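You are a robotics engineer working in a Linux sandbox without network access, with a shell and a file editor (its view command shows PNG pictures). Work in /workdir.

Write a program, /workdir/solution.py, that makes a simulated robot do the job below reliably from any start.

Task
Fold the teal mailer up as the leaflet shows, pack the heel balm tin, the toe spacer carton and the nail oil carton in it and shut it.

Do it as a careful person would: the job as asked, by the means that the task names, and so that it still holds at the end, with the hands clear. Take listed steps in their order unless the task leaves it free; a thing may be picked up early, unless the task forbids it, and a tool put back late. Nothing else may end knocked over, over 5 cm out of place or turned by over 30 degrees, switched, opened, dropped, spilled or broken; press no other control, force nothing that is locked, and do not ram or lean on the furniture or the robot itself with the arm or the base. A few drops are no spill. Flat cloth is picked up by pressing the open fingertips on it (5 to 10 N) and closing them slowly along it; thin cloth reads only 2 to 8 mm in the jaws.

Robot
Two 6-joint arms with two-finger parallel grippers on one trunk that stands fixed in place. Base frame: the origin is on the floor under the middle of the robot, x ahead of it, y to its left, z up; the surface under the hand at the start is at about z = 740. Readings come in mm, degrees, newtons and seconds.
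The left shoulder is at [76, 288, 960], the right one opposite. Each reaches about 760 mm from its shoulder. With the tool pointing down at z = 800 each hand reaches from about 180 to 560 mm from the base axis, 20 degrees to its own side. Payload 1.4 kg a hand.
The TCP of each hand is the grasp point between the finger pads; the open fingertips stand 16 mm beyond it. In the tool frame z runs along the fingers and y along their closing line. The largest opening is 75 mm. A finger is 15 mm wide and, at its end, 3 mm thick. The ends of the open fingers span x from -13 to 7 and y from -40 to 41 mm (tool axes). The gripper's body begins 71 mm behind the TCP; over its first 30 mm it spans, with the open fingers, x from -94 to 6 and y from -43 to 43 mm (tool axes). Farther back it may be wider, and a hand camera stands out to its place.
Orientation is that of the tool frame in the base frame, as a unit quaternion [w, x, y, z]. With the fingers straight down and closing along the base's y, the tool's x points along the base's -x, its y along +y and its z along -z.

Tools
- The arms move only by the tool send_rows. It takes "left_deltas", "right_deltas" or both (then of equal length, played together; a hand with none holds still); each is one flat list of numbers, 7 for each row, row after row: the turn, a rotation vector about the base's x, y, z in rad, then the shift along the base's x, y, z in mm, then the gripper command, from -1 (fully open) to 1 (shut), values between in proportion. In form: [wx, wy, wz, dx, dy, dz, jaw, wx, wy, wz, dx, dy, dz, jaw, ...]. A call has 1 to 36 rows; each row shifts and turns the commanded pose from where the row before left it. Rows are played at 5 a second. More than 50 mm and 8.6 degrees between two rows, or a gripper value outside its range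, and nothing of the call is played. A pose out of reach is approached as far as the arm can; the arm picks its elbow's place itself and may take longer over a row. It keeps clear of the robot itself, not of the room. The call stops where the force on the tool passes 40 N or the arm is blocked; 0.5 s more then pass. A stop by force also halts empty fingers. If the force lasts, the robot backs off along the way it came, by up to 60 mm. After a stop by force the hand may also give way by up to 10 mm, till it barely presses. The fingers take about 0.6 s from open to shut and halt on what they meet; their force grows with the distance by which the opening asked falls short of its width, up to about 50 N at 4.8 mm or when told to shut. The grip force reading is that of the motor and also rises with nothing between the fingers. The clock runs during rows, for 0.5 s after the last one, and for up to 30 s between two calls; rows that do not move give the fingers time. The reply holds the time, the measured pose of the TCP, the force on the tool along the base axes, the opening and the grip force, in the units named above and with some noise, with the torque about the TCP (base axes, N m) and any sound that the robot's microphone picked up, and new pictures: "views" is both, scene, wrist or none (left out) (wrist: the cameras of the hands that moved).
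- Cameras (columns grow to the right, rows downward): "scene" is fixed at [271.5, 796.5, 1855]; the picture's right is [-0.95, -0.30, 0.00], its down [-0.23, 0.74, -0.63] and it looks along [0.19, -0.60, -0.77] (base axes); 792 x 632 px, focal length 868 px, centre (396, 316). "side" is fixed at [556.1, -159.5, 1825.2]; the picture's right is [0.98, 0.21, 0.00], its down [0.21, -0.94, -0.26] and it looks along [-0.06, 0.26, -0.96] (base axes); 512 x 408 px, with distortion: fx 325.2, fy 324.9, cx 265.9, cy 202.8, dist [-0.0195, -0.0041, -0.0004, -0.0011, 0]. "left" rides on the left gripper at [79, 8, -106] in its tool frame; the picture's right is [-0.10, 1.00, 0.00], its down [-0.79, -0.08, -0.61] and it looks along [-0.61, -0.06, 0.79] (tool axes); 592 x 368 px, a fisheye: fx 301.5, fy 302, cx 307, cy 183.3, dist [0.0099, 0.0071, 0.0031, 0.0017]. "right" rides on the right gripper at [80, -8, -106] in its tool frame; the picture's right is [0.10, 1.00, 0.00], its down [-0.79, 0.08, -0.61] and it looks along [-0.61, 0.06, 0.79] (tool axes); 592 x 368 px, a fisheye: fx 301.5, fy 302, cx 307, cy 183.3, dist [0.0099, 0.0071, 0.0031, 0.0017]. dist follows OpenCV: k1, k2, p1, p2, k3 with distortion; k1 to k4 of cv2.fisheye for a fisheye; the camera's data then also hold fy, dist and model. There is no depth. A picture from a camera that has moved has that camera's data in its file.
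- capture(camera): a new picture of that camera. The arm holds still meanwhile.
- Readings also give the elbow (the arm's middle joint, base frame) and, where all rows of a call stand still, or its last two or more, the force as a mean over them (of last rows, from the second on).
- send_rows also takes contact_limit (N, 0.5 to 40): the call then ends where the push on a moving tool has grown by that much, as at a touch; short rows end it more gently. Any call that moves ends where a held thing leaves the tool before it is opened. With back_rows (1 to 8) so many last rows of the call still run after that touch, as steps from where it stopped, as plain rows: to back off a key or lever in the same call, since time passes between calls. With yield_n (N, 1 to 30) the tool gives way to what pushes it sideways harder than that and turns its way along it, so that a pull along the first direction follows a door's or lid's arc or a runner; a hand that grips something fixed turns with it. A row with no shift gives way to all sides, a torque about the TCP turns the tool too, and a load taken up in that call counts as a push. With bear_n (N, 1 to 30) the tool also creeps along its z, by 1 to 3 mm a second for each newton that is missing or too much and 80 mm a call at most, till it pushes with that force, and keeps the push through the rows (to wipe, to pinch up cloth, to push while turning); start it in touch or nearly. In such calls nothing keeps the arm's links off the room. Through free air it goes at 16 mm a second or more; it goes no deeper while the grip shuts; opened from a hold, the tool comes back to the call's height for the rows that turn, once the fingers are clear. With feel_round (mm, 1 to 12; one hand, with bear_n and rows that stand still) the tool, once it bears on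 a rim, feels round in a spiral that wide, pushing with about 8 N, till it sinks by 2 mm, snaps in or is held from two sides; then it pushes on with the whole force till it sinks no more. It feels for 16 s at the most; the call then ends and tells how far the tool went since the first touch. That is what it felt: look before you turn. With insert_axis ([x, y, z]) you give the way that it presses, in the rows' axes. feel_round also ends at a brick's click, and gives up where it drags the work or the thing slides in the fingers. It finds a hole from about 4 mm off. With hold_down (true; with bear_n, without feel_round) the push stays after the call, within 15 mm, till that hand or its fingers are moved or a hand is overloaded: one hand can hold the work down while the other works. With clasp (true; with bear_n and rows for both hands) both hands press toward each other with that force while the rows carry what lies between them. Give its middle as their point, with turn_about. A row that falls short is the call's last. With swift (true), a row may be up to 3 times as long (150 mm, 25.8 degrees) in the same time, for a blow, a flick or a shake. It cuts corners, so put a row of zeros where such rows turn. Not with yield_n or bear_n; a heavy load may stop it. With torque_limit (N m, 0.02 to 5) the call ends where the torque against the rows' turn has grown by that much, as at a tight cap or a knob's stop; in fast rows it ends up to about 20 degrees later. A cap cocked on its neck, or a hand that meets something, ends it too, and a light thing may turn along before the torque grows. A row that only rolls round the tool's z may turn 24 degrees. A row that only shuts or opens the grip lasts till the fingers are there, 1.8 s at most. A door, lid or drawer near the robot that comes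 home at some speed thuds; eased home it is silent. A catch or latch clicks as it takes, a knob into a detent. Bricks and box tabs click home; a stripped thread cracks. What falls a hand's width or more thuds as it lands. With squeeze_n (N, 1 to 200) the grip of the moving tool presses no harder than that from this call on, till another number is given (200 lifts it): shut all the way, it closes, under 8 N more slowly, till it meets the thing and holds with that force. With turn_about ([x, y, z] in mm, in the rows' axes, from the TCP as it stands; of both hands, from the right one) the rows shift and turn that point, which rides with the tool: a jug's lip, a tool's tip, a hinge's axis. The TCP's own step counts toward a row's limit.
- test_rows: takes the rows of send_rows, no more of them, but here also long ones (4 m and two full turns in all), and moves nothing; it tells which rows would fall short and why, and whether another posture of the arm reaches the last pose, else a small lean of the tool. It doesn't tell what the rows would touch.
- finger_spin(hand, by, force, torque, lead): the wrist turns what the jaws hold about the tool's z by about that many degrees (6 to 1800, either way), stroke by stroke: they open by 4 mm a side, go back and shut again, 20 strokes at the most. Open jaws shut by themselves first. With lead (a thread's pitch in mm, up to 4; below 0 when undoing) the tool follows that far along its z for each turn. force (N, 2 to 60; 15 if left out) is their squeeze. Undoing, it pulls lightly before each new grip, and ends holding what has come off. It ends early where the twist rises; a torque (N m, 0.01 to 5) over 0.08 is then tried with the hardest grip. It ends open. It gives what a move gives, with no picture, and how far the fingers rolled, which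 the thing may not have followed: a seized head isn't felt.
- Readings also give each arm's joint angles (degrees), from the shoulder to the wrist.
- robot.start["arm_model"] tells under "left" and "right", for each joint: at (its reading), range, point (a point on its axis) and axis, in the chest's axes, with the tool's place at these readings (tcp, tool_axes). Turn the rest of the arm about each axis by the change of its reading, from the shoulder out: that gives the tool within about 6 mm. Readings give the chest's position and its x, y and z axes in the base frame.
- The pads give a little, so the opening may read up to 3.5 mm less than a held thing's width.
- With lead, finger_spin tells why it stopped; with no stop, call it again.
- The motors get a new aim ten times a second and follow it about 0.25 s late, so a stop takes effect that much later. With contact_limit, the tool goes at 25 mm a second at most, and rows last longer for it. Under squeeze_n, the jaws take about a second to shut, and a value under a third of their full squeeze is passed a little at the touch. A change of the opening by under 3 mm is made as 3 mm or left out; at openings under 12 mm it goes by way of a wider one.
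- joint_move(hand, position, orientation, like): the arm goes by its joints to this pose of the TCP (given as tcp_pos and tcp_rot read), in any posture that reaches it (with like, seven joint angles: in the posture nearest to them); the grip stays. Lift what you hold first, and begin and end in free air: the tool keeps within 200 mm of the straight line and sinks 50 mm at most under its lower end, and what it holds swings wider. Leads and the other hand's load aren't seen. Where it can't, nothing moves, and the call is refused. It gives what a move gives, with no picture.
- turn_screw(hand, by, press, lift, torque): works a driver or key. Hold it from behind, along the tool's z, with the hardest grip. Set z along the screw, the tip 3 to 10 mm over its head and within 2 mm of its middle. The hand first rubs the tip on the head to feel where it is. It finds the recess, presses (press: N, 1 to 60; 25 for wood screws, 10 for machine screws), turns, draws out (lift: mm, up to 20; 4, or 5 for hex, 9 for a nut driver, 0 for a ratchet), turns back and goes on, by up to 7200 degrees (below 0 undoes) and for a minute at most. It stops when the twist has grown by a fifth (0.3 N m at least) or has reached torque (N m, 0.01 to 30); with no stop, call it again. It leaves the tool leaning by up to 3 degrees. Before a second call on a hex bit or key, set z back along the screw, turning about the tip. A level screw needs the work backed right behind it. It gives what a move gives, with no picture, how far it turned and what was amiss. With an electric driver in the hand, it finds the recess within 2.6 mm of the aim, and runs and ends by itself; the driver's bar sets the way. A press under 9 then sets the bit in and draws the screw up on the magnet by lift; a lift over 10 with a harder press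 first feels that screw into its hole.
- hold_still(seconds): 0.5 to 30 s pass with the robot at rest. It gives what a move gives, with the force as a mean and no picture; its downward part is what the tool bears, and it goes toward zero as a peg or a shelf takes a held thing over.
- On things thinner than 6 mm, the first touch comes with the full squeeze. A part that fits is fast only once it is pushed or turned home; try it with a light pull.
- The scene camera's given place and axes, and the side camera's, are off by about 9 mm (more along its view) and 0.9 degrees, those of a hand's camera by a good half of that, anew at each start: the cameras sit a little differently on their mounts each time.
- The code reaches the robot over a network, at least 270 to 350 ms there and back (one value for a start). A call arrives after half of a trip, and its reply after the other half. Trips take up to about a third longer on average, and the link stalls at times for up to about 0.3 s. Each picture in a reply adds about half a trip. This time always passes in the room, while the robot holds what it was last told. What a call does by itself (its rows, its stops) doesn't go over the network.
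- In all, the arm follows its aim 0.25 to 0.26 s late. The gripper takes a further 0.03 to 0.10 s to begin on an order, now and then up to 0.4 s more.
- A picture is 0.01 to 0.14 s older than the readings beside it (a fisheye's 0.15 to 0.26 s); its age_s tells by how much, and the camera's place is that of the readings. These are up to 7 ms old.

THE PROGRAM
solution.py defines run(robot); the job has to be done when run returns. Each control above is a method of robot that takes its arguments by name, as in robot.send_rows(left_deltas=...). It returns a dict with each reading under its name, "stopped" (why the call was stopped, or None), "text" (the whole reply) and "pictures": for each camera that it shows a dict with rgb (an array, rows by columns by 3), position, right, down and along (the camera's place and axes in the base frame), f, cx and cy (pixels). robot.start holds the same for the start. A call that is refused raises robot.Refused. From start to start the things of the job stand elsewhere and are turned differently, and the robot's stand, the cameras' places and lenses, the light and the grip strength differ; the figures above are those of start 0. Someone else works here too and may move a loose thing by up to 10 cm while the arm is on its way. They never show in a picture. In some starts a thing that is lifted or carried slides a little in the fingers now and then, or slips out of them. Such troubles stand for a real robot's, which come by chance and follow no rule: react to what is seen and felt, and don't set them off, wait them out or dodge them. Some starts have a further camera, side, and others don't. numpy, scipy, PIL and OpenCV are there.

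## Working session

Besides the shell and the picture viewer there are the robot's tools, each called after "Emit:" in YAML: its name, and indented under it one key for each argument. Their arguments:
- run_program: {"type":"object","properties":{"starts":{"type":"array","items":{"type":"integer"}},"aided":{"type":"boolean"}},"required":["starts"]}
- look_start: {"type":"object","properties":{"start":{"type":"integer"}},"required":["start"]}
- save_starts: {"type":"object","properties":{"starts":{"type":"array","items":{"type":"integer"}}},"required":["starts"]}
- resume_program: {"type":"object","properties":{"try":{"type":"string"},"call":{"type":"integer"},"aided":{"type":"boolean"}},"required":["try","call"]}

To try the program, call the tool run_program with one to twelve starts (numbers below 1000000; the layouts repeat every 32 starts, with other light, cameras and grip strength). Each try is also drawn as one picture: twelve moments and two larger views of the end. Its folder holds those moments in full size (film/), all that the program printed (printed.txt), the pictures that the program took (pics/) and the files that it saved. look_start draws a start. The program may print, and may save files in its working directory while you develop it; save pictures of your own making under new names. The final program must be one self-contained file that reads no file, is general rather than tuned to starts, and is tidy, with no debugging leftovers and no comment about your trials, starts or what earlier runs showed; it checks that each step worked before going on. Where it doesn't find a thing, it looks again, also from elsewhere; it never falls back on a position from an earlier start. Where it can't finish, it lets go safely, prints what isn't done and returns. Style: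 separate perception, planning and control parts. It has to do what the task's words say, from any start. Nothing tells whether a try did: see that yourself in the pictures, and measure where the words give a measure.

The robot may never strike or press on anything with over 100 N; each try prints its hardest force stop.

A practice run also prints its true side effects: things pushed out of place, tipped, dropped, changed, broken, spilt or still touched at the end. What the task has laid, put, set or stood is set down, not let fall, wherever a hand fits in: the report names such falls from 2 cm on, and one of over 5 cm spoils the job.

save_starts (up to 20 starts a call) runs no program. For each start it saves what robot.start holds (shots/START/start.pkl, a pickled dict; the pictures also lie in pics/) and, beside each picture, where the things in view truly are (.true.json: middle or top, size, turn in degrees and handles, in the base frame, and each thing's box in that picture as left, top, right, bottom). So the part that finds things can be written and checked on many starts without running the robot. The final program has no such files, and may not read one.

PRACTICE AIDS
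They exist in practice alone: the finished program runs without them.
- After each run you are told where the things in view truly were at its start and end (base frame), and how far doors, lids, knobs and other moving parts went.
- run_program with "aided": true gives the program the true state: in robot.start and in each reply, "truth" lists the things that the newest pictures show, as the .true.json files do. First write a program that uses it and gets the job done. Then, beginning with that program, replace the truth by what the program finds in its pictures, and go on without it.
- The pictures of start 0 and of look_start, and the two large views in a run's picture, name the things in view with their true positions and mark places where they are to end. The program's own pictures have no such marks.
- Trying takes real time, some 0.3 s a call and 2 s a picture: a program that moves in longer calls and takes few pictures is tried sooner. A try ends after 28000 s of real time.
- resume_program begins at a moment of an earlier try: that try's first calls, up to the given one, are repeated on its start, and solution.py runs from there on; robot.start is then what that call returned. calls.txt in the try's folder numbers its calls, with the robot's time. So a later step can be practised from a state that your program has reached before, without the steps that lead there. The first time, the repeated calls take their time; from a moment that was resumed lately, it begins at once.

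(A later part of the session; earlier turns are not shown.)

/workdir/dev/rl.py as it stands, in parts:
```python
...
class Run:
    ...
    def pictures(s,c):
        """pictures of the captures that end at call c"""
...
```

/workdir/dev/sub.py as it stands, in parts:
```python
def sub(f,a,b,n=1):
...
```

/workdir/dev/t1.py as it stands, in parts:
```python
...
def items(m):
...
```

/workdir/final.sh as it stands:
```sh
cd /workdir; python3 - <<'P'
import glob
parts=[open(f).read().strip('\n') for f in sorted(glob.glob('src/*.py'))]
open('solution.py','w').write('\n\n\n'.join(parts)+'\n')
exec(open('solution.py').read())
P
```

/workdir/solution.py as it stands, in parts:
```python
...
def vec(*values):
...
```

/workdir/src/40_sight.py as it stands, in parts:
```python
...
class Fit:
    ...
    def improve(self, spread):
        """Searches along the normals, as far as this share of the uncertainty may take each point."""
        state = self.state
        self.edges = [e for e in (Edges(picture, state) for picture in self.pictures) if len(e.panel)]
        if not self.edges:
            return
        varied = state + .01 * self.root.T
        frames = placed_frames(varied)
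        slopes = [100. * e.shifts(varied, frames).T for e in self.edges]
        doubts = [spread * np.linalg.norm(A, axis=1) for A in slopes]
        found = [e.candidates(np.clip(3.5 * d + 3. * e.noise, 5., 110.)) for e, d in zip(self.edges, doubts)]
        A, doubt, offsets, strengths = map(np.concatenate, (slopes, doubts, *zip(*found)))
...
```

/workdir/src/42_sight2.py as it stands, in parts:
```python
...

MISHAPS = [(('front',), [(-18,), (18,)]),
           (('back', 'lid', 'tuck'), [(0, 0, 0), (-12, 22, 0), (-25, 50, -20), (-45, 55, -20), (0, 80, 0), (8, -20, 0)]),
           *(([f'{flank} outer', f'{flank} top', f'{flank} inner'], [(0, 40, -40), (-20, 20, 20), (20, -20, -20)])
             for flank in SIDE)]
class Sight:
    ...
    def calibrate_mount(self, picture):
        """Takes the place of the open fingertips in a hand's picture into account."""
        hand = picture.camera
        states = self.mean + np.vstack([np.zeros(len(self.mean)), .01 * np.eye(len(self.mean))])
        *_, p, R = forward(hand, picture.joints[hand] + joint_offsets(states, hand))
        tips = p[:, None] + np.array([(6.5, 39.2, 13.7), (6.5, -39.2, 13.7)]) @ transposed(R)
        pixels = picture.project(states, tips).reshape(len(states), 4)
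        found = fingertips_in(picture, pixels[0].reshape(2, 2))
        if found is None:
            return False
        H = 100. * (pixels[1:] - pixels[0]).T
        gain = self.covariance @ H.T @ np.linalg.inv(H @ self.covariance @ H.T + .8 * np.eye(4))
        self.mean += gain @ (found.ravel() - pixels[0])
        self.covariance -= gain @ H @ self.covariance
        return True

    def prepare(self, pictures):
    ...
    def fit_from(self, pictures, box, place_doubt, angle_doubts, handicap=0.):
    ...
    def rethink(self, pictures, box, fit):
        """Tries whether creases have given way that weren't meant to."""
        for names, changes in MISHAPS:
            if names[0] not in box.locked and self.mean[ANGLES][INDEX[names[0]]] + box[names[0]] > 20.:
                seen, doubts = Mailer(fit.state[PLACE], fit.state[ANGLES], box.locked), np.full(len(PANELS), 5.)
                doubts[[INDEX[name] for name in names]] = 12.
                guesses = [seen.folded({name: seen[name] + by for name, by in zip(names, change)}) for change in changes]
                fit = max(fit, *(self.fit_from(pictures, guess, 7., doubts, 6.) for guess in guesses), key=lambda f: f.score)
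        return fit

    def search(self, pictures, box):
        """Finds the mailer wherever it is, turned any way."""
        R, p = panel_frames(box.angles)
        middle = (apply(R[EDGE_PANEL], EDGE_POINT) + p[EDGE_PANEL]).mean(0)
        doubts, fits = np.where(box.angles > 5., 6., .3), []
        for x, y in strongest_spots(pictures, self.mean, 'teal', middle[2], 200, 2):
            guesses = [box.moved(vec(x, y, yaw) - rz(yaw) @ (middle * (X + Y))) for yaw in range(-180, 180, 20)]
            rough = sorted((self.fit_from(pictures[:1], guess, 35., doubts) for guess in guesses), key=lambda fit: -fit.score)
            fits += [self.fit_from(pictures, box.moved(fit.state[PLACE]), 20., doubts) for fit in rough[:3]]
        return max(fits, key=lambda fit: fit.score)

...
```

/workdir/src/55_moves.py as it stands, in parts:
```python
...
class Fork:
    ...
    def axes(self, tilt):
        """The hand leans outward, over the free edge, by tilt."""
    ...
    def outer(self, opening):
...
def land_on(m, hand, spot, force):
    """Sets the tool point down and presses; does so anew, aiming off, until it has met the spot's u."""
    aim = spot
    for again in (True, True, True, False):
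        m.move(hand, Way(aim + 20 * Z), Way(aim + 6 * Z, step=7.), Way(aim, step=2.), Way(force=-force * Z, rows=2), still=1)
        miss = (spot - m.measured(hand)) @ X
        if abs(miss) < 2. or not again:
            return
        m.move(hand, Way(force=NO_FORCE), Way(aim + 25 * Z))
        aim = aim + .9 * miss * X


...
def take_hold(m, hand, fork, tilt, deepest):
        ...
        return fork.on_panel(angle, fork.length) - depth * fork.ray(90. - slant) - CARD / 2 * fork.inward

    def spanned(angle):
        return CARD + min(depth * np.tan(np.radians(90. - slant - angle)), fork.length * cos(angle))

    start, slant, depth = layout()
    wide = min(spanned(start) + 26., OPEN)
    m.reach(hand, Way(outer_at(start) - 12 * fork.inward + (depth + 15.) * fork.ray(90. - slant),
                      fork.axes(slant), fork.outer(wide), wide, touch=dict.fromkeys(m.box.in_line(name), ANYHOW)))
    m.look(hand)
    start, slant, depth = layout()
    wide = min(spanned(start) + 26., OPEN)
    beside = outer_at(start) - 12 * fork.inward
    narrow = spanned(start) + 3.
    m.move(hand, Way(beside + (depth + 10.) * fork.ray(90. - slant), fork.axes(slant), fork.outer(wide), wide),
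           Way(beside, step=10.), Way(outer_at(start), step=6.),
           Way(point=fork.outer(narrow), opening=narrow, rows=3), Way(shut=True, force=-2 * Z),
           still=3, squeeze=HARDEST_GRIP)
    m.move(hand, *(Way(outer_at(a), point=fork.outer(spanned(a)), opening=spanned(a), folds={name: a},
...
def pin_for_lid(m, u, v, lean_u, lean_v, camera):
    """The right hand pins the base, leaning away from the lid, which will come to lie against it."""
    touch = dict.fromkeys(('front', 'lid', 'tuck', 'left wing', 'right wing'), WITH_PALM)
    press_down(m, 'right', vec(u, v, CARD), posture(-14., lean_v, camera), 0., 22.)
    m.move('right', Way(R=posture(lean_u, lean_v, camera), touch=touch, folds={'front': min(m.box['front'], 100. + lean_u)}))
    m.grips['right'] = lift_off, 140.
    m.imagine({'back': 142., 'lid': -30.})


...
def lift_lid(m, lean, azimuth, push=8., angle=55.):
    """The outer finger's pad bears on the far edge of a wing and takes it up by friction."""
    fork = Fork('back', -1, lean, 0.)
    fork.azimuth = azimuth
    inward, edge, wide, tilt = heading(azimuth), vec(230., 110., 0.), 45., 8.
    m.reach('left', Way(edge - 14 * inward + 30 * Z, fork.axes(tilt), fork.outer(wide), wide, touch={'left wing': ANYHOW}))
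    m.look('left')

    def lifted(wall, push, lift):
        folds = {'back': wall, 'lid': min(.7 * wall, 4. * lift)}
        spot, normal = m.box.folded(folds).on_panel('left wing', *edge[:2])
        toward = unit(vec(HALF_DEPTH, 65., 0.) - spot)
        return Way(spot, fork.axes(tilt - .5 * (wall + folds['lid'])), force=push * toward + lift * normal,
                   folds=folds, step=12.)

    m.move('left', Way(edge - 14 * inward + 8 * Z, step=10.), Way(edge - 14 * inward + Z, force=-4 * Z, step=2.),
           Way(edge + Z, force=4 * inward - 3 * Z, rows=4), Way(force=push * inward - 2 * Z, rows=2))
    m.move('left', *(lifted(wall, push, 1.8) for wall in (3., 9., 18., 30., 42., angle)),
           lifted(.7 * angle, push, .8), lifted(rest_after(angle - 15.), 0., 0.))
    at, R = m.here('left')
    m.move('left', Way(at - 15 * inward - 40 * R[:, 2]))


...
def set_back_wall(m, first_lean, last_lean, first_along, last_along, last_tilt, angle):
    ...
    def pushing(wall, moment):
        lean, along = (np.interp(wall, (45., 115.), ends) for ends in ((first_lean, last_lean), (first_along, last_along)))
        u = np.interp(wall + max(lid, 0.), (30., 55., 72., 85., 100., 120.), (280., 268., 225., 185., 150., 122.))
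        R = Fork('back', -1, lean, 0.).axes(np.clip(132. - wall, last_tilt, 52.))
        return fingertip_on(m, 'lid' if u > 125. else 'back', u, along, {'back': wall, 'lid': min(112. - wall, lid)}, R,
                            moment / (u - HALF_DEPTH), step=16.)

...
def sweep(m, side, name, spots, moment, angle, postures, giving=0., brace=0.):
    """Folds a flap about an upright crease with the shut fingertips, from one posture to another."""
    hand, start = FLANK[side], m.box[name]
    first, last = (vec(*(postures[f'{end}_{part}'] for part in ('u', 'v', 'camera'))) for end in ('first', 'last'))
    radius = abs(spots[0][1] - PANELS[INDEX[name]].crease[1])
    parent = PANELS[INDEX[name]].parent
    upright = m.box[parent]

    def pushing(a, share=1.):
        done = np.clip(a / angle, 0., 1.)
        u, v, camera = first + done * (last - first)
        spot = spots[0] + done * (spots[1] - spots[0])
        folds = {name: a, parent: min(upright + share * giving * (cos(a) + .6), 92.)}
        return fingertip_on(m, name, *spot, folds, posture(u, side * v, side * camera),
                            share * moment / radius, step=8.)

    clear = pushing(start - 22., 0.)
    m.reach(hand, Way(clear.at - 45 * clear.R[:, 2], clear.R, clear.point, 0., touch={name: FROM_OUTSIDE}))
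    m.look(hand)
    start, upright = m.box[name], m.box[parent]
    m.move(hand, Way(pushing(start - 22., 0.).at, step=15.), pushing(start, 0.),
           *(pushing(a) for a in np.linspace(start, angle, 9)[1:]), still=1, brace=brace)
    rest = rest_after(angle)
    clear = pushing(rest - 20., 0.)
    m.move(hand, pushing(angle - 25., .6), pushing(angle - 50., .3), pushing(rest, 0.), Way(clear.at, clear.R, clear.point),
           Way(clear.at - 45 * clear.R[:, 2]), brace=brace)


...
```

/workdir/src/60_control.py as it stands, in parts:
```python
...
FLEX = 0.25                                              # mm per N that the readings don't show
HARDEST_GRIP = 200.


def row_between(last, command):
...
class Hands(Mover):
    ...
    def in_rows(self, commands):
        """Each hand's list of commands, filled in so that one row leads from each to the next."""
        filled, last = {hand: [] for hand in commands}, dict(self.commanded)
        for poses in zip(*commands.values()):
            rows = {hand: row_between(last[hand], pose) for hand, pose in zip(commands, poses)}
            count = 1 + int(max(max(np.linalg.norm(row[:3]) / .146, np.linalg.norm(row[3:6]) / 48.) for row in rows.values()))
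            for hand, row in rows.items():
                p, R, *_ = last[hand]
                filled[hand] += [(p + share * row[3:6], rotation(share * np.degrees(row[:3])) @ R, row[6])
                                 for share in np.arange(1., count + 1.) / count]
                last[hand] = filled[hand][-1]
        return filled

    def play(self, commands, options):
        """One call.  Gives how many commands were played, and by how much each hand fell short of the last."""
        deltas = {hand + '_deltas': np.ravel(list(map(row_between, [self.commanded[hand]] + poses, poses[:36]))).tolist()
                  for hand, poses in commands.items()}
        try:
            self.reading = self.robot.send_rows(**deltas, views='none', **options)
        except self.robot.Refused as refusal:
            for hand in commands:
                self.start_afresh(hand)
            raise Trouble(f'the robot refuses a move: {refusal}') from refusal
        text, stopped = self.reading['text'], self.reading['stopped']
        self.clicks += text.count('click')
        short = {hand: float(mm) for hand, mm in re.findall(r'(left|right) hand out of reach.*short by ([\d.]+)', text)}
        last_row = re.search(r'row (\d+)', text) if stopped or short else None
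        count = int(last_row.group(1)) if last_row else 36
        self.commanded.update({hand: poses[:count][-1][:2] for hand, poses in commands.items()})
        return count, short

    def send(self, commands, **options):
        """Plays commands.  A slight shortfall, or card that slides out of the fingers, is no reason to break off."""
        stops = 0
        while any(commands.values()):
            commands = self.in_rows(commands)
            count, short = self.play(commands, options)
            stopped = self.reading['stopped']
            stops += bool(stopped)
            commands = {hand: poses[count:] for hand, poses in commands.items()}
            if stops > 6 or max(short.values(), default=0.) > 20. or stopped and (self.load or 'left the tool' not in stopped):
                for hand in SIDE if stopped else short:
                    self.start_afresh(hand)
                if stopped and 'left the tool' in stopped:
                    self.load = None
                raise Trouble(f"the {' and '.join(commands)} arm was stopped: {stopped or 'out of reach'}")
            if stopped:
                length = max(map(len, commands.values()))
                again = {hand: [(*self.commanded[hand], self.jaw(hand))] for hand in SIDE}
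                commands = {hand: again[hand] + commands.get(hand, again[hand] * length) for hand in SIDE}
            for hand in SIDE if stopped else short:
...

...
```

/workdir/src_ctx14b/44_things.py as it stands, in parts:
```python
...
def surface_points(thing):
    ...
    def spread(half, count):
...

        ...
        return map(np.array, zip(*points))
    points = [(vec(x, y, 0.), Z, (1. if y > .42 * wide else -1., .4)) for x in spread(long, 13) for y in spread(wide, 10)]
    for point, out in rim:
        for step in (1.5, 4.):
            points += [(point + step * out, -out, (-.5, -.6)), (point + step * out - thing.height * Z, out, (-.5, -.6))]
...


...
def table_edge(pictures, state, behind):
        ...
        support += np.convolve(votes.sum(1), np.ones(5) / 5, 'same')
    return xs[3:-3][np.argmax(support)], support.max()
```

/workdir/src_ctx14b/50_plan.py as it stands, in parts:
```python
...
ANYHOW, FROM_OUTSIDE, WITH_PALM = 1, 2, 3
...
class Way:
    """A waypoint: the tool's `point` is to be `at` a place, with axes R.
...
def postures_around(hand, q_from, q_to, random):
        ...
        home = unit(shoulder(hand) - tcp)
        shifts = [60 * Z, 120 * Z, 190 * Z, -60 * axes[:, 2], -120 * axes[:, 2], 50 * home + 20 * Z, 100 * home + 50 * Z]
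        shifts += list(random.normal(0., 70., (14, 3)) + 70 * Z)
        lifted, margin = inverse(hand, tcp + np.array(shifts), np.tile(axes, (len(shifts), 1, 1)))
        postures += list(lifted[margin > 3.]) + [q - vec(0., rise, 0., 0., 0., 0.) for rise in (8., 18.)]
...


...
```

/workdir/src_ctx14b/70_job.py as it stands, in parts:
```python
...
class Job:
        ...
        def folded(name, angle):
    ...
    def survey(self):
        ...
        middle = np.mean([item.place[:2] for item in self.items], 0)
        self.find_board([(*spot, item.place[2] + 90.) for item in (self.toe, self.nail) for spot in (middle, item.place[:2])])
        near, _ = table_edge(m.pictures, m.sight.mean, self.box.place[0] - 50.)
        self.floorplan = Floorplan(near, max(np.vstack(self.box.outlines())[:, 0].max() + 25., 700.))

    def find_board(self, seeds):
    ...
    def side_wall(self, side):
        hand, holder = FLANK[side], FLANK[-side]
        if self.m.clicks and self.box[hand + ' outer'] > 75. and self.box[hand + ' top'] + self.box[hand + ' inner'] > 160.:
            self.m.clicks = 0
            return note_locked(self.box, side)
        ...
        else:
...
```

```bash
cd /workdir && python3 - <<'E'
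exec(open('dev/sub.py').read())
f='src/42_sight2.py'
sub(f,"""           (('back', 'lid', 'tuck'), [(0, 0, 0), (-12, 22, 0), (-25, 50, -20), (-45, 55, -20), (0, 80, 0), (8, -20, 0)]),""",
"""           (('back', 'lid', 'tuck'),
            [(0, 0, 0), (-12, 22, 0), (-25, 50, -20), (-45, 55, -20), (0, 80, 0), (8, -20, 0)]),""")
sub(f,"MISHAPS = [","# Groups of creases, and by how much they may differ from what was meant.\nMISHAPS = [")
sub(f,"""                guesses = [seen.folded({name: seen[name] + by for name, by in zip(names, change)}) for change in changes]
                fit = max(fit, *(self.fit_from(pictures, guess, 7., doubts, 6.) for guess in guesses), key=lambda f: f.score)
""","""                guesses = [seen.folded({name: seen[name] + by for name, by in zip(names, change)})
                           for change in changes]
                fit = max(fit, *(self.fit_from(pictures, guess, 7., doubts, 6.) for guess in guesses),
                          key=lambda f: f.score)
""")
sub(f,"""            rough = sorted((self.fit_from(pictures[:1], guess, 35., doubts) for guess in guesses), key=lambda fit: -fit.score)
""","""            rough = sorted((self.fit_from(pictures[:1], guess, 35., doubts) for guess in guesses),
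                           key=lambda fit: -fit.score)
""")
sub(f,"""        if found is None:
            return False
""","""        if found is None:
            return
""")
sub(f,"""        self.covariance -= gain @ H @ self.covariance
        return True
""","""        self.covariance -= gain @ H @ self.covariance
""")
sub('src/40_sight.py','self.edges','edges',0)
f='src/44_things.py'
sub(f,"""    points = [(vec(x, y, 0.), Z, (1. if y > .42 * wide else -1., .4)) for x in spread(long, 13) for y in spread(wide, 10)]
""","""    points = [(vec(x, y, 0.), Z, (1. if y > .42 * wide else -1., .4))
              for x in spread(long, 13) for y in spread(wide, 10)]
""")
sub(f,"    return xs[3:-3][np.argmax(support)], support.max()","    return xs[3:-3][np.argmax(support)]")
sub('src/70_job.py',"near, _ = table_edge","near = table_edge")
sub('src/50_plan.py',"""        shifts = [60 * Z, 120 * Z, 190 * Z, -60 * axes[:, 2], -120 * axes[:, 2], 50 * home + 20 * Z, 100 * home + 50 * Z]
""","""        shifts = [60 * Z, 120 * Z, 190 * Z, -60 * axes[:, 2], -120 * axes[:, 2],
                  50 * home + 20 * Z, 100 * home + 50 * Z]
""")
f='src/55_moves.py'
sub(f,"""Way(aim, step=2.), Way(force=-force * Z, rows=2), still=1)
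""","""Way(aim, step=2.),
               Way(force=-force * Z, rows=2), still=1)
""")
sub(f,"""touch=touch, folds={'front': min(m.box['front'], 100. + lean_u)}))
""","""touch=touch,
                        folds={'front': min(m.box['front'], 100. + lean_u)}))
""")
sub(f,"""fork.outer(wide), wide, touch={'left wing': ANYHOW}))
""","""fork.outer(wide), wide,
                        touch={'left wing': ANYHOW}))
""")
sub(f,"""        lean, along = (np.interp(wall, (45., 115.), ends) for ends in ((first_lean, last_lean), (first_along, last_along)))
""","""        lean = np.interp(wall, (45., 115.), (first_lean, last_lean))
        along = np.interp(wall, (45., 115.), (first_along, last_along))
""")
sub(f,"""pushing(rest, 0.), Way(clear.at, clear.R, clear.point),
           Way(clear.at - 45""","""pushing(rest, 0.),
           Way(clear.at, clear.R, clear.point), Way(clear.at - 45""")
f='src/60_control.py'
sub(f,"""            count = 1 + int(max(max(np.linalg.norm(row[:3]) / .146, np.linalg.norm(row[3:6]) / 48.) for row in rows.values()))
""","""            count = 1 + int(max(max(np.linalg.norm(row[:3]) / .146, np.linalg.norm(row[3:6]) / 48.)
                                for row in rows.values()))
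""")
sub(f,"""        deltas = {hand + '_deltas': np.ravel(list(map(row_between, [self.commanded[hand]] + poses, poses[:36]))).tolist()
                  for hand, poses in commands.items()}
""","""        rows = {hand: list(map(row_between, [self.commanded[hand]] + poses, poses[:ROWS_PER_CALL]))
                for hand, poses in commands.items()}
        deltas = {hand + '_deltas': np.ravel(rows[hand]).tolist() for hand in rows}
""")
sub(f,"if last_row else 36","if last_row else ROWS_PER_CALL")
sub(f,"HARDEST_GRIP = 200.\n","HARDEST_GRIP = 200.\nROWS_PER_CALL = 36\n")
sub(f,"""            if stops > 6 or max(short.values(), default=0.) > 20. or stopped and (self.load or 'left the tool' not in stopped):
""","""            serious = stopped and (self.load or 'left the tool' not in stopped)
            if serious or stops > 6 or max(short.values(), default=0.) > 20.:
""")
f='src/70_job.py'
sub(f,"""        self.find_board([(*spot, item.place[2] + 90.) for item in (self.toe, self.nail) for spot in (middle, item.place[:2])])
""","""        self.find_board([(*spot, item.place[2] + 90.)
                         for item in (self.toe, self.nail) for spot in (middle, item.place[:2])])
""")
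sub(f,"""        if self.m.clicks and self.box[hand + ' outer'] > 75. and self.box[hand + ' top'] + self.box[hand + ' inner'] > 160.:
""","""        rolled = self.box[hand + ' top'] + self.box[hand + ' inner']
        if self.m.clicks and self.box[hand + ' outer'] > 75. and rolled > 160.:
""")
E
grep -n "table_edge\|calibrate_mount\|\.edges" dev/dry.py dev/harness.py; sh final.sh; awk 'length>120' solution.py | wc -l; timeout 200 python3 dev/dry.py 5 | tail -8; sh final.sh; cp -r src src_ctx15a
```

```text
0
5 ok [] 19s robot 626s calls 206 pics 143 [415 120  89] [370 170  -3] [380  70   0] [400  85   3]
```

Emit:
run_program:
  starts: [104,113,114,115,116,117,118,119,120,121,122,123]

```text
start 104: the program ran to its end; ended at 873 s after 394 calls; force stops 0; side effects: none; picture: runs/070_start104/film.png
truly, at the start (base frame, mm): teal mailer middle [354.0, 279.0, 741.0], turned -89.0 degrees; heel balm tin middle [345.0, -125.0, 756.0], turned -76.0 degrees; teal mailer inside top [358.0, 279.0, 743.0], turned -89.0 degrees; toe spacer carton middle [421.0, -98.0, 756.0], turned -70.0 degrees; nail oil carton middle [492.0, -73.0, 757.0], turned -65.0 degrees; teal mailer right outer wall middle [356.0, 144.0, 741.0], turned to 0.0 degrees (shut 90.0, open 0.0); teal mailer right front ear middle [264.0, 150.0, 741.0], turned to 0.0 degrees (shut 90.0, open 0.0); order board middle [419.0, -99.0, 744.0], turned -70.0 degrees; teal mailer front wall middle [262.0, 278.0, 741.0], turned to 0.0 degrees (shut 90.0, open 0.0); teal mailer right wall top middle [356.0, 109.0, 741.0], turned to 0.0 degrees (shut 90.0, open 0.0); teal mailer right back ear middle [448.0, 152.0, 741.0], turned to 0.0 degrees (shut 90.0, open 0.0); teal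 mailer back wall middle [448.0, 280.0, 741.0], turned to -0.0 degrees (shut 90.0, open 0.0); teal mailer right inner wall middle [357.0, 75.0, 741.0], turned to 0.0 degrees (shut 90.0, open 0.0); teal mailer left outer wall middle [353.0, 414.0, 741.0], turned to 0.0 degrees (shut 90.0, open 0.0); teal mailer left front ear middle [261.0, 405.0, 741.0], turned to 0.0 degrees (shut 90.0, open 0.0); teal mailer right lid wing middle [541.0, 165.0, 741.0], turned to 0.0 degrees (shut 90.0, open 0.0)
truly, at the end (base frame, mm): teal mailer middle [383.0, 102.0, 741.0], turned -86.0 degrees; heel balm tin middle [382.0, 97.0, 752.0], turned -124.0 degrees; toe spacer carton middle [391.0, 40.0, 751.0], turned -173.0 degrees; nail oil carton middle [385.0, 152.0, 752.0], turned -174.0 degrees; teal mailer left wall top middle [375.0, 202.0, 805.0], turned to 86.2 degrees (shut 90.0, open 0.0); teal mailer left front ear middle [341.0, 199.0, 772.0], turned to 89.5 degrees (shut 90.0, open 0.0); teal mailer left outer wall middle [375.0, 205.0, 773.0], turned to 89.6 degrees (shut 90.0, open 0.0); teal mailer left lid wing middle [376.0, 194.0, 779.0], turned to 90.8 degrees (shut 90.0, open 0.0); teal mailer left inner wall middle [376.0, 198.0, 774.0], turned to 93.1 degrees (shut 90.0, open 0.0); teal mailer left back ear middle [409.0, 204.0, 771.0], turned to 89.6 degrees (shut 90.0, open 0.0); teal mailer lid middle [383.0, 102.0, 802.0], turned to 91.1 degrees (shut 90.0, open 0.0); teal mailer front wall middle [321.0, 98.0, 773.0], turned to 89.3 degrees (shut 90.0, open 0.0); teal mailer tuck flap middle [324.0, 98.0, 772.0], turned to 88.5 degrees (shut 90.0, open 0.0); teal mailer back wall middle [443.0, 106.0, 773.0], turned to 91.1 degrees (shut 90.0, open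 0.0); order board middle [419.0, -99.0, 744.0], turned -70.0 degrees; teal mailer right wall top middle [390.0, 2.0, 805.0], turned to 86.8 degrees (shut 90.0, open 0.0)
truly, parts that move: teal mailer right outer wall turns from 90 (shut) to 0 (open) degrees: 0 at the start, 0 to 90.4 on the way, 89.6 at the end; teal mailer right front ear turns from 90 (shut) to 0 (open) degrees: 0 at the start, -13.8 to 170.6 on the way, 89.5 at the end; teal mailer front wall turns from 90 (shut) to 0 (open) degrees: 0 at the start, 0 to 144.5 on the way, 89.3 at the end; teal mailer right wall top turns from 90 (shut) to 0 (open) degrees: 0 at the start, 0 to 97.9 on the way, 86.8 at the end; teal mailer right back ear turns from 90 (shut) to 0 (open) degrees: 0 at the start, -70.7 to 158.1 on the way, 89.5 at the end; teal mailer back wall turns from 90 (shut) to 0 (open) degrees: -0 at the start, -0.4 to 161.1 on the way, 91.1 at the end; teal mailer right inner wall turns from 90 (shut) to 0 (open) degrees: 0 at the start, 0 to 110.9 on the way, 92.5 at the end; teal mailer left outer wall turns from 90 (shut) to 0 (open) degrees: 0 at the start, 0 to 90.4 on the way, 89.6 at the end
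The mailer is packed and shut.

start 113: the program ran to its end; ended at 827 s after 367 calls; force stops 0; side effects: none; picture: runs/070_start113/film.png
truly, at the start (base frame, mm): teal mailer middle [460.0, 253.0, 741.0], turned -126.0 degrees; heel balm tin middle [540.0, -79.0, 756.0], turned 113.0 degrees; teal mailer inside top [464.0, 251.0, 743.0], turned -126.0 degrees; toe spacer carton middle [468.0, -117.0, 756.0], turned 118.0 degrees; nail oil carton middle [402.0, -153.0, 757.0], turned 123.0 degrees; teal mailer right outer wall middle [382.0, 143.0, 741.0], turned to 0.0 degrees (shut 90.0, open 0.0); teal mailer right front ear middle [312.0, 203.0, 741.0], turned to -0.0 degrees (shut 90.0, open 0.0); teal mailer right wall top middle [361.0, 115.0, 741.0], turned to 0.0 degrees (shut 90.0, open 0.0); teal mailer right inner wall middle [341.0, 87.0, 741.0], turned to 0.0 degrees (shut 90.0, open 0.0); teal mailer front wall middle [385.0, 307.0, 741.0], turned to 0.0 degrees (shut 90.0, open 0.0); teal mailer right back ear middle [461.0, 96.0, 741.0], turned to 0.0 degrees (shut 90.0, open 0.0); teal mailer back wall middle [536.0, 199.0, 741.0], turned to -0.0 degrees (shut 90.0, open 0.0); teal mailer right lid wing middle [544.0, 51.0, 741.0], turned to 0.0 degrees (shut 90.0, open 0.0); teal mailer left front ear middle [460.0, 410.0, 741.0], turned to -0.0 degrees (shut 90.0, open 0.0); teal mailer lid middle [610.0, 145.0, 741.0], turned to 0.0 degrees (shut 90.0, open 0.0); teal mailer left outer wall middle [539.0, 363.0, 741.0], turned to 0.0 degrees (shut 90.0, open 0.0)
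truly, at the end (base frame, mm): teal mailer middle [386.0, 82.0, 741.0], turned -84.0 degrees; heel balm tin middle [388.0, 94.0, 752.0], turned 76.0 degrees; toe spacer carton middle [391.0, 26.0, 751.0], turned 7.0 degrees; nail oil carton middle [384.0, 138.0, 752.0], turned -175.0 degrees; teal mailer left wall top middle [376.0, 182.0, 805.0], turned to 81.1 degrees (shut 90.0, open 0.0); teal mailer left outer wall middle [375.0, 185.0, 773.0], turned to 89.6 degrees (shut 90.0, open 0.0); teal mailer left front ear middle [341.0, 178.0, 772.0], turned to 89.5 degrees (shut 90.0, open 0.0); teal mailer left lid wing middle [376.0, 173.0, 780.0], turned to 91.0 degrees (shut 90.0, open 0.0); teal mailer left inner wall middle [376.0, 178.0, 775.0], turned to 98.2 degrees (shut 90.0, open 0.0); teal mailer left back ear middle [409.0, 185.0, 771.0], turned to 89.6 degrees (shut 90.0, open 0.0); teal mailer lid middle [386.0, 82.0, 804.0], turned to 89.9 degrees (shut 90.0, open 0.0); teal mailer tuck flap middle [327.0, 76.0, 774.0], turned to 89.7 degrees (shut 90.0, open 0.0); teal mailer front wall middle [324.0, 76.0, 773.0], turned to 89.3 degrees (shut 90.0, open 0.0); teal mailer back wall middle [446.0, 88.0, 773.0], turned to 91.0 degrees (shut 90.0, open 0.0); order board middle [471.0, -116.0, 744.0], turned 118.0 degrees; teal mailer right wall top middle [395.0, -18.0, 805.0], turned to 89.3 degrees (shut 90.0, open 0.0)
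truly, parts that move: teal mailer right outer wall turns from 90 (shut) to 0 (open) degrees: 0 at the start, 0 to 90.4 on the way, 89.6 at the end; teal mailer right front ear turns from 90 (shut) to 0 (open) degrees: -0 at the start, -14.3 to 169.8 on the way, 89.5 at the end; teal mailer right wall top turns from 90 (shut) to 0 (open) degrees: 0 at the start, -0.1 to 97.3 on the way, 89.3 at the end; teal mailer right inner wall turns from 90 (shut) to 0 (open) degrees: 0 at the start, -0.1 to 110.9 on the way, 90 at the end; teal mailer front wall turns from 90 (shut) to 0 (open) degrees: 0 at the start, 0 to 144.8 on the way, 89.3 at the end; teal mailer right back ear turns from 90 (shut) to 0 (open) degrees: 0 at the start, -51.9 to 158.3 on the way, 89.5 at the end; teal mailer back wall turns from 90 (shut) to 0 (open) degrees: -0 at the start, -0.1 to 155.8 on the way, 91 at the end; teal mailer right lid wing turns from 90 (shut) to 0 (open) degrees: 0 at the start, 0 to 172 on the way, 90.7 at the end
The mailer is packed and shut.

start 114: the program ran to its end; ended at 846 s after 359 calls; force stops 0; side effects: none; picture: runs/070_start114/film.png
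truly, at the start (base frame, mm): teal mailer middle [464.0, 138.0, 741.0], turned -92.0 degrees; heel balm tin middle [558.0, -162.0, 756.0], turned 170.0 degrees; teal mailer inside top [468.0, 138.0, 743.0], turned -92.0 degrees; toe spacer carton middle [551.0, -243.0, 756.0], turned 175.0 degrees; nail oil carton middle [545.0, -317.0, 757.0], turned -180.0 degrees; teal mailer front wall middle [372.0, 142.0, 741.0], turned to 0.0 degrees (shut 90.0, open 0.0); teal mailer right front ear middle [368.0, 14.0, 741.0], turned to 0.0 degrees (shut 90.0, open 0.0); teal mailer left front ear middle [377.0, 269.0, 741.0], turned to 0.0 degrees (shut 90.0, open 0.0); teal mailer right outer wall middle [459.0, 3.0, 741.0], turned to 0.0 degrees (shut 90.0, open 0.0); teal mailer right wall top middle [458.0, -31.0, 741.0], turned to 0.0 degrees (shut 90.0, open 0.0); teal mailer left outer wall middle [469.0, 273.0, 741.0], turned to 0.0 degrees (shut 90.0, open 0.0); teal mailer right inner wall middle [457.0, -66.0, 741.0], turned to 0.0 degrees (shut 90.0, open 0.0); teal mailer left wall top middle [471.0, 308.0, 741.0], turned to 0.0 degrees (shut 90.0, open 0.0); teal mailer back wall middle [557.0, 135.0, 741.0], turned to -0.0 degrees (shut 90.0, open 0.0); teal mailer right back ear middle [551.0, 8.0, 741.0], turned to 0.0 degrees (shut 90.0, open 0.0); teal mailer left inner wall middle [472.0, 342.0, 741.0], turned to 0.0 degrees (shut 90.0, open 0.0)
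truly, at the end (base frame, mm): teal mailer middle [403.0, 90.0, 741.0], turned -89.0 degrees; heel balm tin middle [401.0, 86.0, 752.0], turned 147.0 degrees; teal mailer inside top [407.0, 90.0, 743.0], turned -89.0 degrees; toe spacer carton middle [411.0, 28.0, 751.0], turned -180.0 degrees; nail oil carton middle [412.0, 142.0, 752.0], turned -177.0 degrees; teal mailer left wall top middle [402.0, 190.0, 805.0], turned to 89.8 degrees (shut 90.0, open 0.0); teal mailer left front ear middle [367.0, 189.0, 772.0], turned to 89.5 degrees (shut 90.0, open 0.0); teal mailer left outer wall middle [402.0, 193.0, 773.0], turned to 89.6 degrees (shut 90.0, open 0.0); teal mailer left lid wing middle [402.0, 181.0, 779.0], turned to 90.4 degrees (shut 90.0, open 0.0); teal mailer left inner wall middle [402.0, 186.0, 774.0], turned to 89.6 degrees (shut 90.0, open 0.0); teal mailer left back ear middle [435.0, 190.0, 771.0], turned to 89.6 degrees (shut 90.0, open 0.0); teal mailer lid middle [404.0, 90.0, 802.0], turned to 91.3 degrees (shut 90.0, open 0.0); teal mailer front wall middle [341.0, 89.0, 773.0], turned to 89.2 degrees (shut 90.0, open 0.0); teal mailer tuck flap middle [345.0, 89.0, 772.0], turned to 88.3 degrees (shut 90.0, open 0.0); order board middle [552.0, -239.0, 744.0], turned 175.0 degrees; teal mailer back wall middle [464.0, 91.0, 773.0], turned to 90.9 degrees (shut 90.0, open 0.0)
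truly, parts that move: teal mailer front wall turns from 90 (shut) to 0 (open) degrees: 0 at the start, 0 to 144.3 on the way, 89.2 at the end; teal mailer right front ear turns from 90 (shut) to 0 (open) degrees: 0 at the start, -13.4 to 167.7 on the way, 89.5 at the end; teal mailer left front ear turns from 90 (shut) to 0 (open) degrees: 0 at the start, -13.3 to 168.9 on the way, 89.5 at the end; teal mailer right outer wall turns from 90 (shut) to 0 (open) degrees: 0 at the start, 0 to 90.4 on the way, 89.6 at the end; teal mailer right wall top turns from 90 (shut) to 0 (open) degrees: 0 at the start, 0 to 97.6 on the way, 87.7 at the end; teal mailer left outer wall turns from 90 (shut) to 0 (open) degrees: 0 at the start, -0.2 to 90.4 on the way, 89.6 at the end; teal mailer right inner wall turns from 90 (shut) to 0 (open) degrees: 0 at the start, 0 to 109.5 on the way, 91.7 at the end; teal mailer left wall top turns from 90 (shut) to 0 (open) degrees: 0 at the start, 0 to 98.1 on the way, 89.8 at the end
The mailer is packed and shut.

start 115: the program ran to its end; ended at 895 s after 404 calls; force stops 0; side effects: none; picture: runs/070_start115/film.png
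truly, at the start (base frame, mm): teal mailer middle [448.0, 123.0, 741.0], turned -87.0 degrees; heel balm tin middle [401.0, -197.0, 756.0], turned -155.0 degrees; teal mailer inside top [452.0, 123.0, 743.0], turned -87.0 degrees; toe spacer carton middle [442.0, -267.0, 756.0], turned -150.0 degrees; nail oil carton middle [479.0, -332.0, 757.0], turned -145.0 degrees; teal mailer front wall middle [356.0, 117.0, 741.0], turned to 0.0 degrees (shut 90.0, open 0.0); teal mailer right front ear middle [364.0, -10.0, 741.0], turned to -0.0 degrees (shut 90.0, open 0.0); order board middle [440.0, -265.0, 744.0], turned -150.0 degrees; teal mailer left front ear middle [349.0, 244.0, 741.0], turned to -0.0 degrees (shut 90.0, open 0.0); teal mailer right outer wall middle [456.0, -12.0, 741.0], turned to 0.0 degrees (shut 90.0, open 0.0); teal mailer right wall top middle [458.0, -47.0, 741.0], turned to 0.0 degrees (shut 90.0, open 0.0); teal mailer right inner wall middle [460.0, -81.0, 741.0], turned to 0.0 degrees (shut 90.0, open 0.0); teal mailer left outer wall middle [440.0, 257.0, 741.0], turned to 0.0 degrees (shut 90.0, open 0.0); teal mailer left wall top middle [438.0, 292.0, 741.0], turned to 0.0 degrees (shut 90.0, open 0.0); teal mailer back wall middle [541.0, 128.0, 741.0], turned to -0.0 degrees (shut 90.0, open 0.0); teal mailer right back ear middle [547.0, 1.0, 741.0], turned to 0.0 degrees (shut 90.0, open 0.0)
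truly, at the end (base frame, mm): teal mailer middle [391.0, 79.0, 741.0], turned -86.0 degrees; heel balm tin middle [390.0, 77.0, 752.0], turned -146.0 degrees; toe spacer carton middle [404.0, 21.0, 751.0], turned -177.0 degrees; nail oil carton middle [392.0, 130.0, 752.0], turned -175.0 degrees; teal mailer left wall top middle [383.0, 179.0, 805.0], turned to 81.5 degrees (shut 90.0, open 0.0); teal mailer left outer wall middle [383.0, 182.0, 773.0], turned to 89.6 degrees (shut 90.0, open 0.0); teal mailer left front ear middle [349.0, 176.0, 772.0], turned to 89.5 degrees (shut 90.0, open 0.0); teal mailer left lid wing middle [384.0, 171.0, 779.0], turned to 90.2 degrees (shut 90.0, open 0.0); teal mailer left inner wall middle [384.0, 175.0, 774.0], turned to 97.8 degrees (shut 90.0, open 0.0); teal mailer left back ear middle [417.0, 182.0, 771.0], turned to 89.6 degrees (shut 90.0, open 0.0); order board middle [440.0, -264.0, 744.0], turned -150.0 degrees; teal mailer lid middle [391.0, 79.0, 802.0], turned to 91.0 degrees (shut 90.0, open 0.0); teal mailer front wall middle [329.0, 74.0, 773.0], turned to 89.2 degrees (shut 90.0, open 0.0); teal mailer tuck flap middle [332.0, 75.0, 772.0], turned to 88.6 degrees (shut 90.0, open 0.0); teal mailer back wall middle [452.0, 84.0, 773.0], turned to 91.2 degrees (shut 90.0, open 0.0); teal mailer right wall top middle [399.0, -21.0, 805.0], turned to 89.4 degrees (shut 90.0, open 0.0)
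truly, parts that move: teal mailer front wall turns from 90 (shut) to 0 (open) degrees: 0 at the start, 0 to 144.2 on the way, 89.2 at the end; teal mailer right front ear turns from 90 (shut) to 0 (open) degrees: -0 at the start, -13.1 to 168.7 on the way, 89.5 at the end; teal mailer left front ear turns from 90 (shut) to 0 (open) degrees: -0 at the start, -13.1 to 170.2 on the way, 89.5 at the end; teal mailer right outer wall turns from 90 (shut) to 0 (open) degrees: 0 at the start, 0 to 90.4 on the way, 89.6 at the end; teal mailer right wall top turns from 90 (shut) to 0 (open) degrees: 0 at the start, 0 to 97.6 on the way, 89.4 at the end; teal mailer right inner wall turns from 90 (shut) to 0 (open) degrees: 0 at the start, 0 to 110.2 on the way, 89.9 at the end; teal mailer left outer wall turns from 90 (shut) to 0 (open) degrees: 0 at the start, 0 to 90.4 on the way, 89.6 at the end; teal mailer left wall top turns from 90 (shut) to 0 (open) degrees: 0 at the start, 0 to 98.1 on the way, 81.5 at the end
The mailer is packed and shut.

start 116: the program ran to its end; ended at 898 s after 399 calls; force stops 0; side effects: none; picture: runs/070_start116/film.png
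truly, at the start (base frame, mm): teal mailer middle [365.0, -18.0, 741.0], turned -123.0 degrees; heel balm tin middle [386.0, -335.0, 756.0], turned 82.0 degrees; teal mailer inside top [368.0, -20.0, 743.0], turned -123.0 degrees; toe spacer carton middle [306.0, -332.0, 756.0], turned 88.0 degrees; nail oil carton middle [231.0, -328.0, 757.0], turned 93.0 degrees; order board middle [309.0, -332.0, 744.0], turned 87.0 degrees; teal mailer front wall middle [287.0, 33.0, 741.0], turned to 0.0 degrees (shut 90.0, open 0.0); teal mailer right front ear middle [218.0, -74.0, 741.0], turned to -0.0 degrees (shut 90.0, open 0.0); teal mailer right inner wall middle [253.0, -189.0, 741.0], turned to 0.0 degrees (shut 90.0, open 0.0); teal mailer right outer wall middle [291.0, -131.0, 741.0], turned to 0.0 degrees (shut 90.0, open 0.0); teal mailer right wall top middle [272.0, -160.0, 741.0], turned to 0.0 degrees (shut 90.0, open 0.0); teal mailer right back ear middle [372.0, -175.0, 741.0], turned to 0.0 degrees (shut 90.0, open 0.0); teal mailer left front ear middle [358.0, 139.0, 741.0], turned to -0.0 degrees (shut 90.0, open 0.0); teal mailer back wall middle [443.0, -69.0, 741.0], turned to -0.0 degrees (shut 90.0, open 0.0); teal mailer left outer wall middle [439.0, 95.0, 741.0], turned to 0.0 degrees (shut 90.0, open 0.0); teal mailer right lid wing middle [457.0, -216.0, 741.0], turned to 0.0 degrees (shut 90.0, open 0.0)
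truly, at the end (base frame, mm): teal mailer middle [393.0, 61.0, 741.0], turned -71.0 degrees; heel balm tin middle [390.0, 69.0, 752.0], turned -175.0 degrees; teal mailer inside top [396.0, 62.0, 743.0], turned -71.0 degrees; toe spacer carton middle [412.0, 11.0, 751.0], turned -160.0 degrees; nail oil carton middle [378.0, 116.0, 752.0], turned -161.0 degrees; order board middle [309.0, -332.0, 744.0], turned 87.0 degrees; teal mailer left wall top middle [360.0, 156.0, 805.0], turned to 89.9 degrees (shut 90.0, open 0.0); teal mailer left outer wall middle [359.0, 159.0, 773.0], turned to 89.6 degrees (shut 90.0, open 0.0); teal mailer left lid wing middle [362.0, 149.0, 779.0], turned to 89.1 degrees (shut 90.0, open 0.0); teal mailer left back ear middle [391.0, 167.0, 771.0], turned to 89.6 degrees (shut 90.0, open 0.0); teal mailer left inner wall middle [361.0, 152.0, 774.0], turned to 89.5 degrees (shut 90.0, open 0.0); teal mailer left front ear middle [327.0, 145.0, 772.0], turned to 89.5 degrees (shut 90.0, open 0.0); teal mailer right wall top middle [425.0, -34.0, 805.0], turned to 88.2 degrees (shut 90.0, open 0.0); teal mailer lid middle [393.0, 61.0, 802.0], turned to 91.0 degrees (shut 90.0, open 0.0); teal mailer right outer wall middle [426.0, -37.0, 773.0], turned to 89.6 degrees (shut 90.0, open 0.0); teal mailer right lid wing middle [423.0, -26.0, 779.0], turned to 89.1 degrees (shut 90.0, open 0.0)
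truly, parts that move: teal mailer front wall turns from 90 (shut) to 0 (open) degrees: 0 at the start, 0 to 145 on the way, 89.2 at the end; teal mailer right front ear turns from 90 (shut) to 0 (open) degrees: -0 at the start, -14.5 to 167.2 on the way, 89.5 at the end; teal mailer right inner wall turns from 90 (shut) to 0 (open) degrees: 0 at the start, 0 to 109.8 on the way, 91.2 at the end; teal mailer right outer wall turns from 90 (shut) to 0 (open) degrees: 0 at the start, -0.4 to 90.4 on the way, 89.6 at the end; teal mailer right wall top turns from 90 (shut) to 0 (open) degrees: 0 at the start, 0 to 96.5 on the way, 88.2 at the end; teal mailer right back ear turns from 90 (shut) to 0 (open) degrees: 0 at the start, -54.1 to 153.5 on the way, 89.6 at the end; teal mailer left front ear turns from 90 (shut) to 0 (open) degrees: -0 at the start, -14.5 to 166.5 on the way, 89.5 at the end; teal mailer back wall turns from 90 (shut) to 0 (open) degrees: -0 at the start, -0 to 156.4 on the way, 91.2 at the end
The mailer is packed and shut.

start 117: the program ran to its end; ended at 861 s after 375 calls; force stops 0; side effects: none; picture: runs/070_start117/film.png
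truly, at the start (base frame, mm): teal mailer middle [465.0, 249.0, 741.0], turned -66.0 degrees; heel balm tin middle [559.0, -85.0, 756.0], turned 98.0 degrees; teal mailer inside top [468.0, 250.0, 743.0], turned -66.0 degrees; toe spacer carton middle [480.0, -104.0, 756.0], turned 104.0 degrees; nail oil carton middle [407.0, -121.0, 757.0], turned 109.0 degrees; teal mailer front wall middle [380.0, 211.0, 741.0], turned to 0.0 degrees (shut 90.0, open 0.0); teal mailer right front ear middle [433.0, 95.0, 741.0], turned to -0.0 degrees (shut 90.0, open 0.0); teal mailer left front ear middle [329.0, 328.0, 741.0], turned to -0.0 degrees (shut 90.0, open 0.0); teal mailer right outer wall middle [520.0, 125.0, 741.0], turned to 0.0 degrees (shut 90.0, open 0.0); teal mailer left outer wall middle [410.0, 372.0, 741.0], turned to 0.0 degrees (shut 90.0, open 0.0); teal mailer right wall top middle [534.0, 93.0, 741.0], turned to 0.0 degrees (shut 90.0, open 0.0); teal mailer left wall top middle [396.0, 404.0, 741.0], turned to 0.0 degrees (shut 90.0, open 0.0); teal mailer right inner wall middle [548.0, 62.0, 741.0], turned to 0.0 degrees (shut 90.0, open 0.0); teal mailer back wall middle [550.0, 286.0, 741.0], turned to -0.0 degrees (shut 90.0, open 0.0); teal mailer left inner wall middle [382.0, 435.0, 741.0], turned to 0.0 degrees (shut 90.0, open 0.0); teal mailer right back ear middle [600.0, 169.0, 741.0], turned to 0.0 degrees (shut 90.0, open 0.0)
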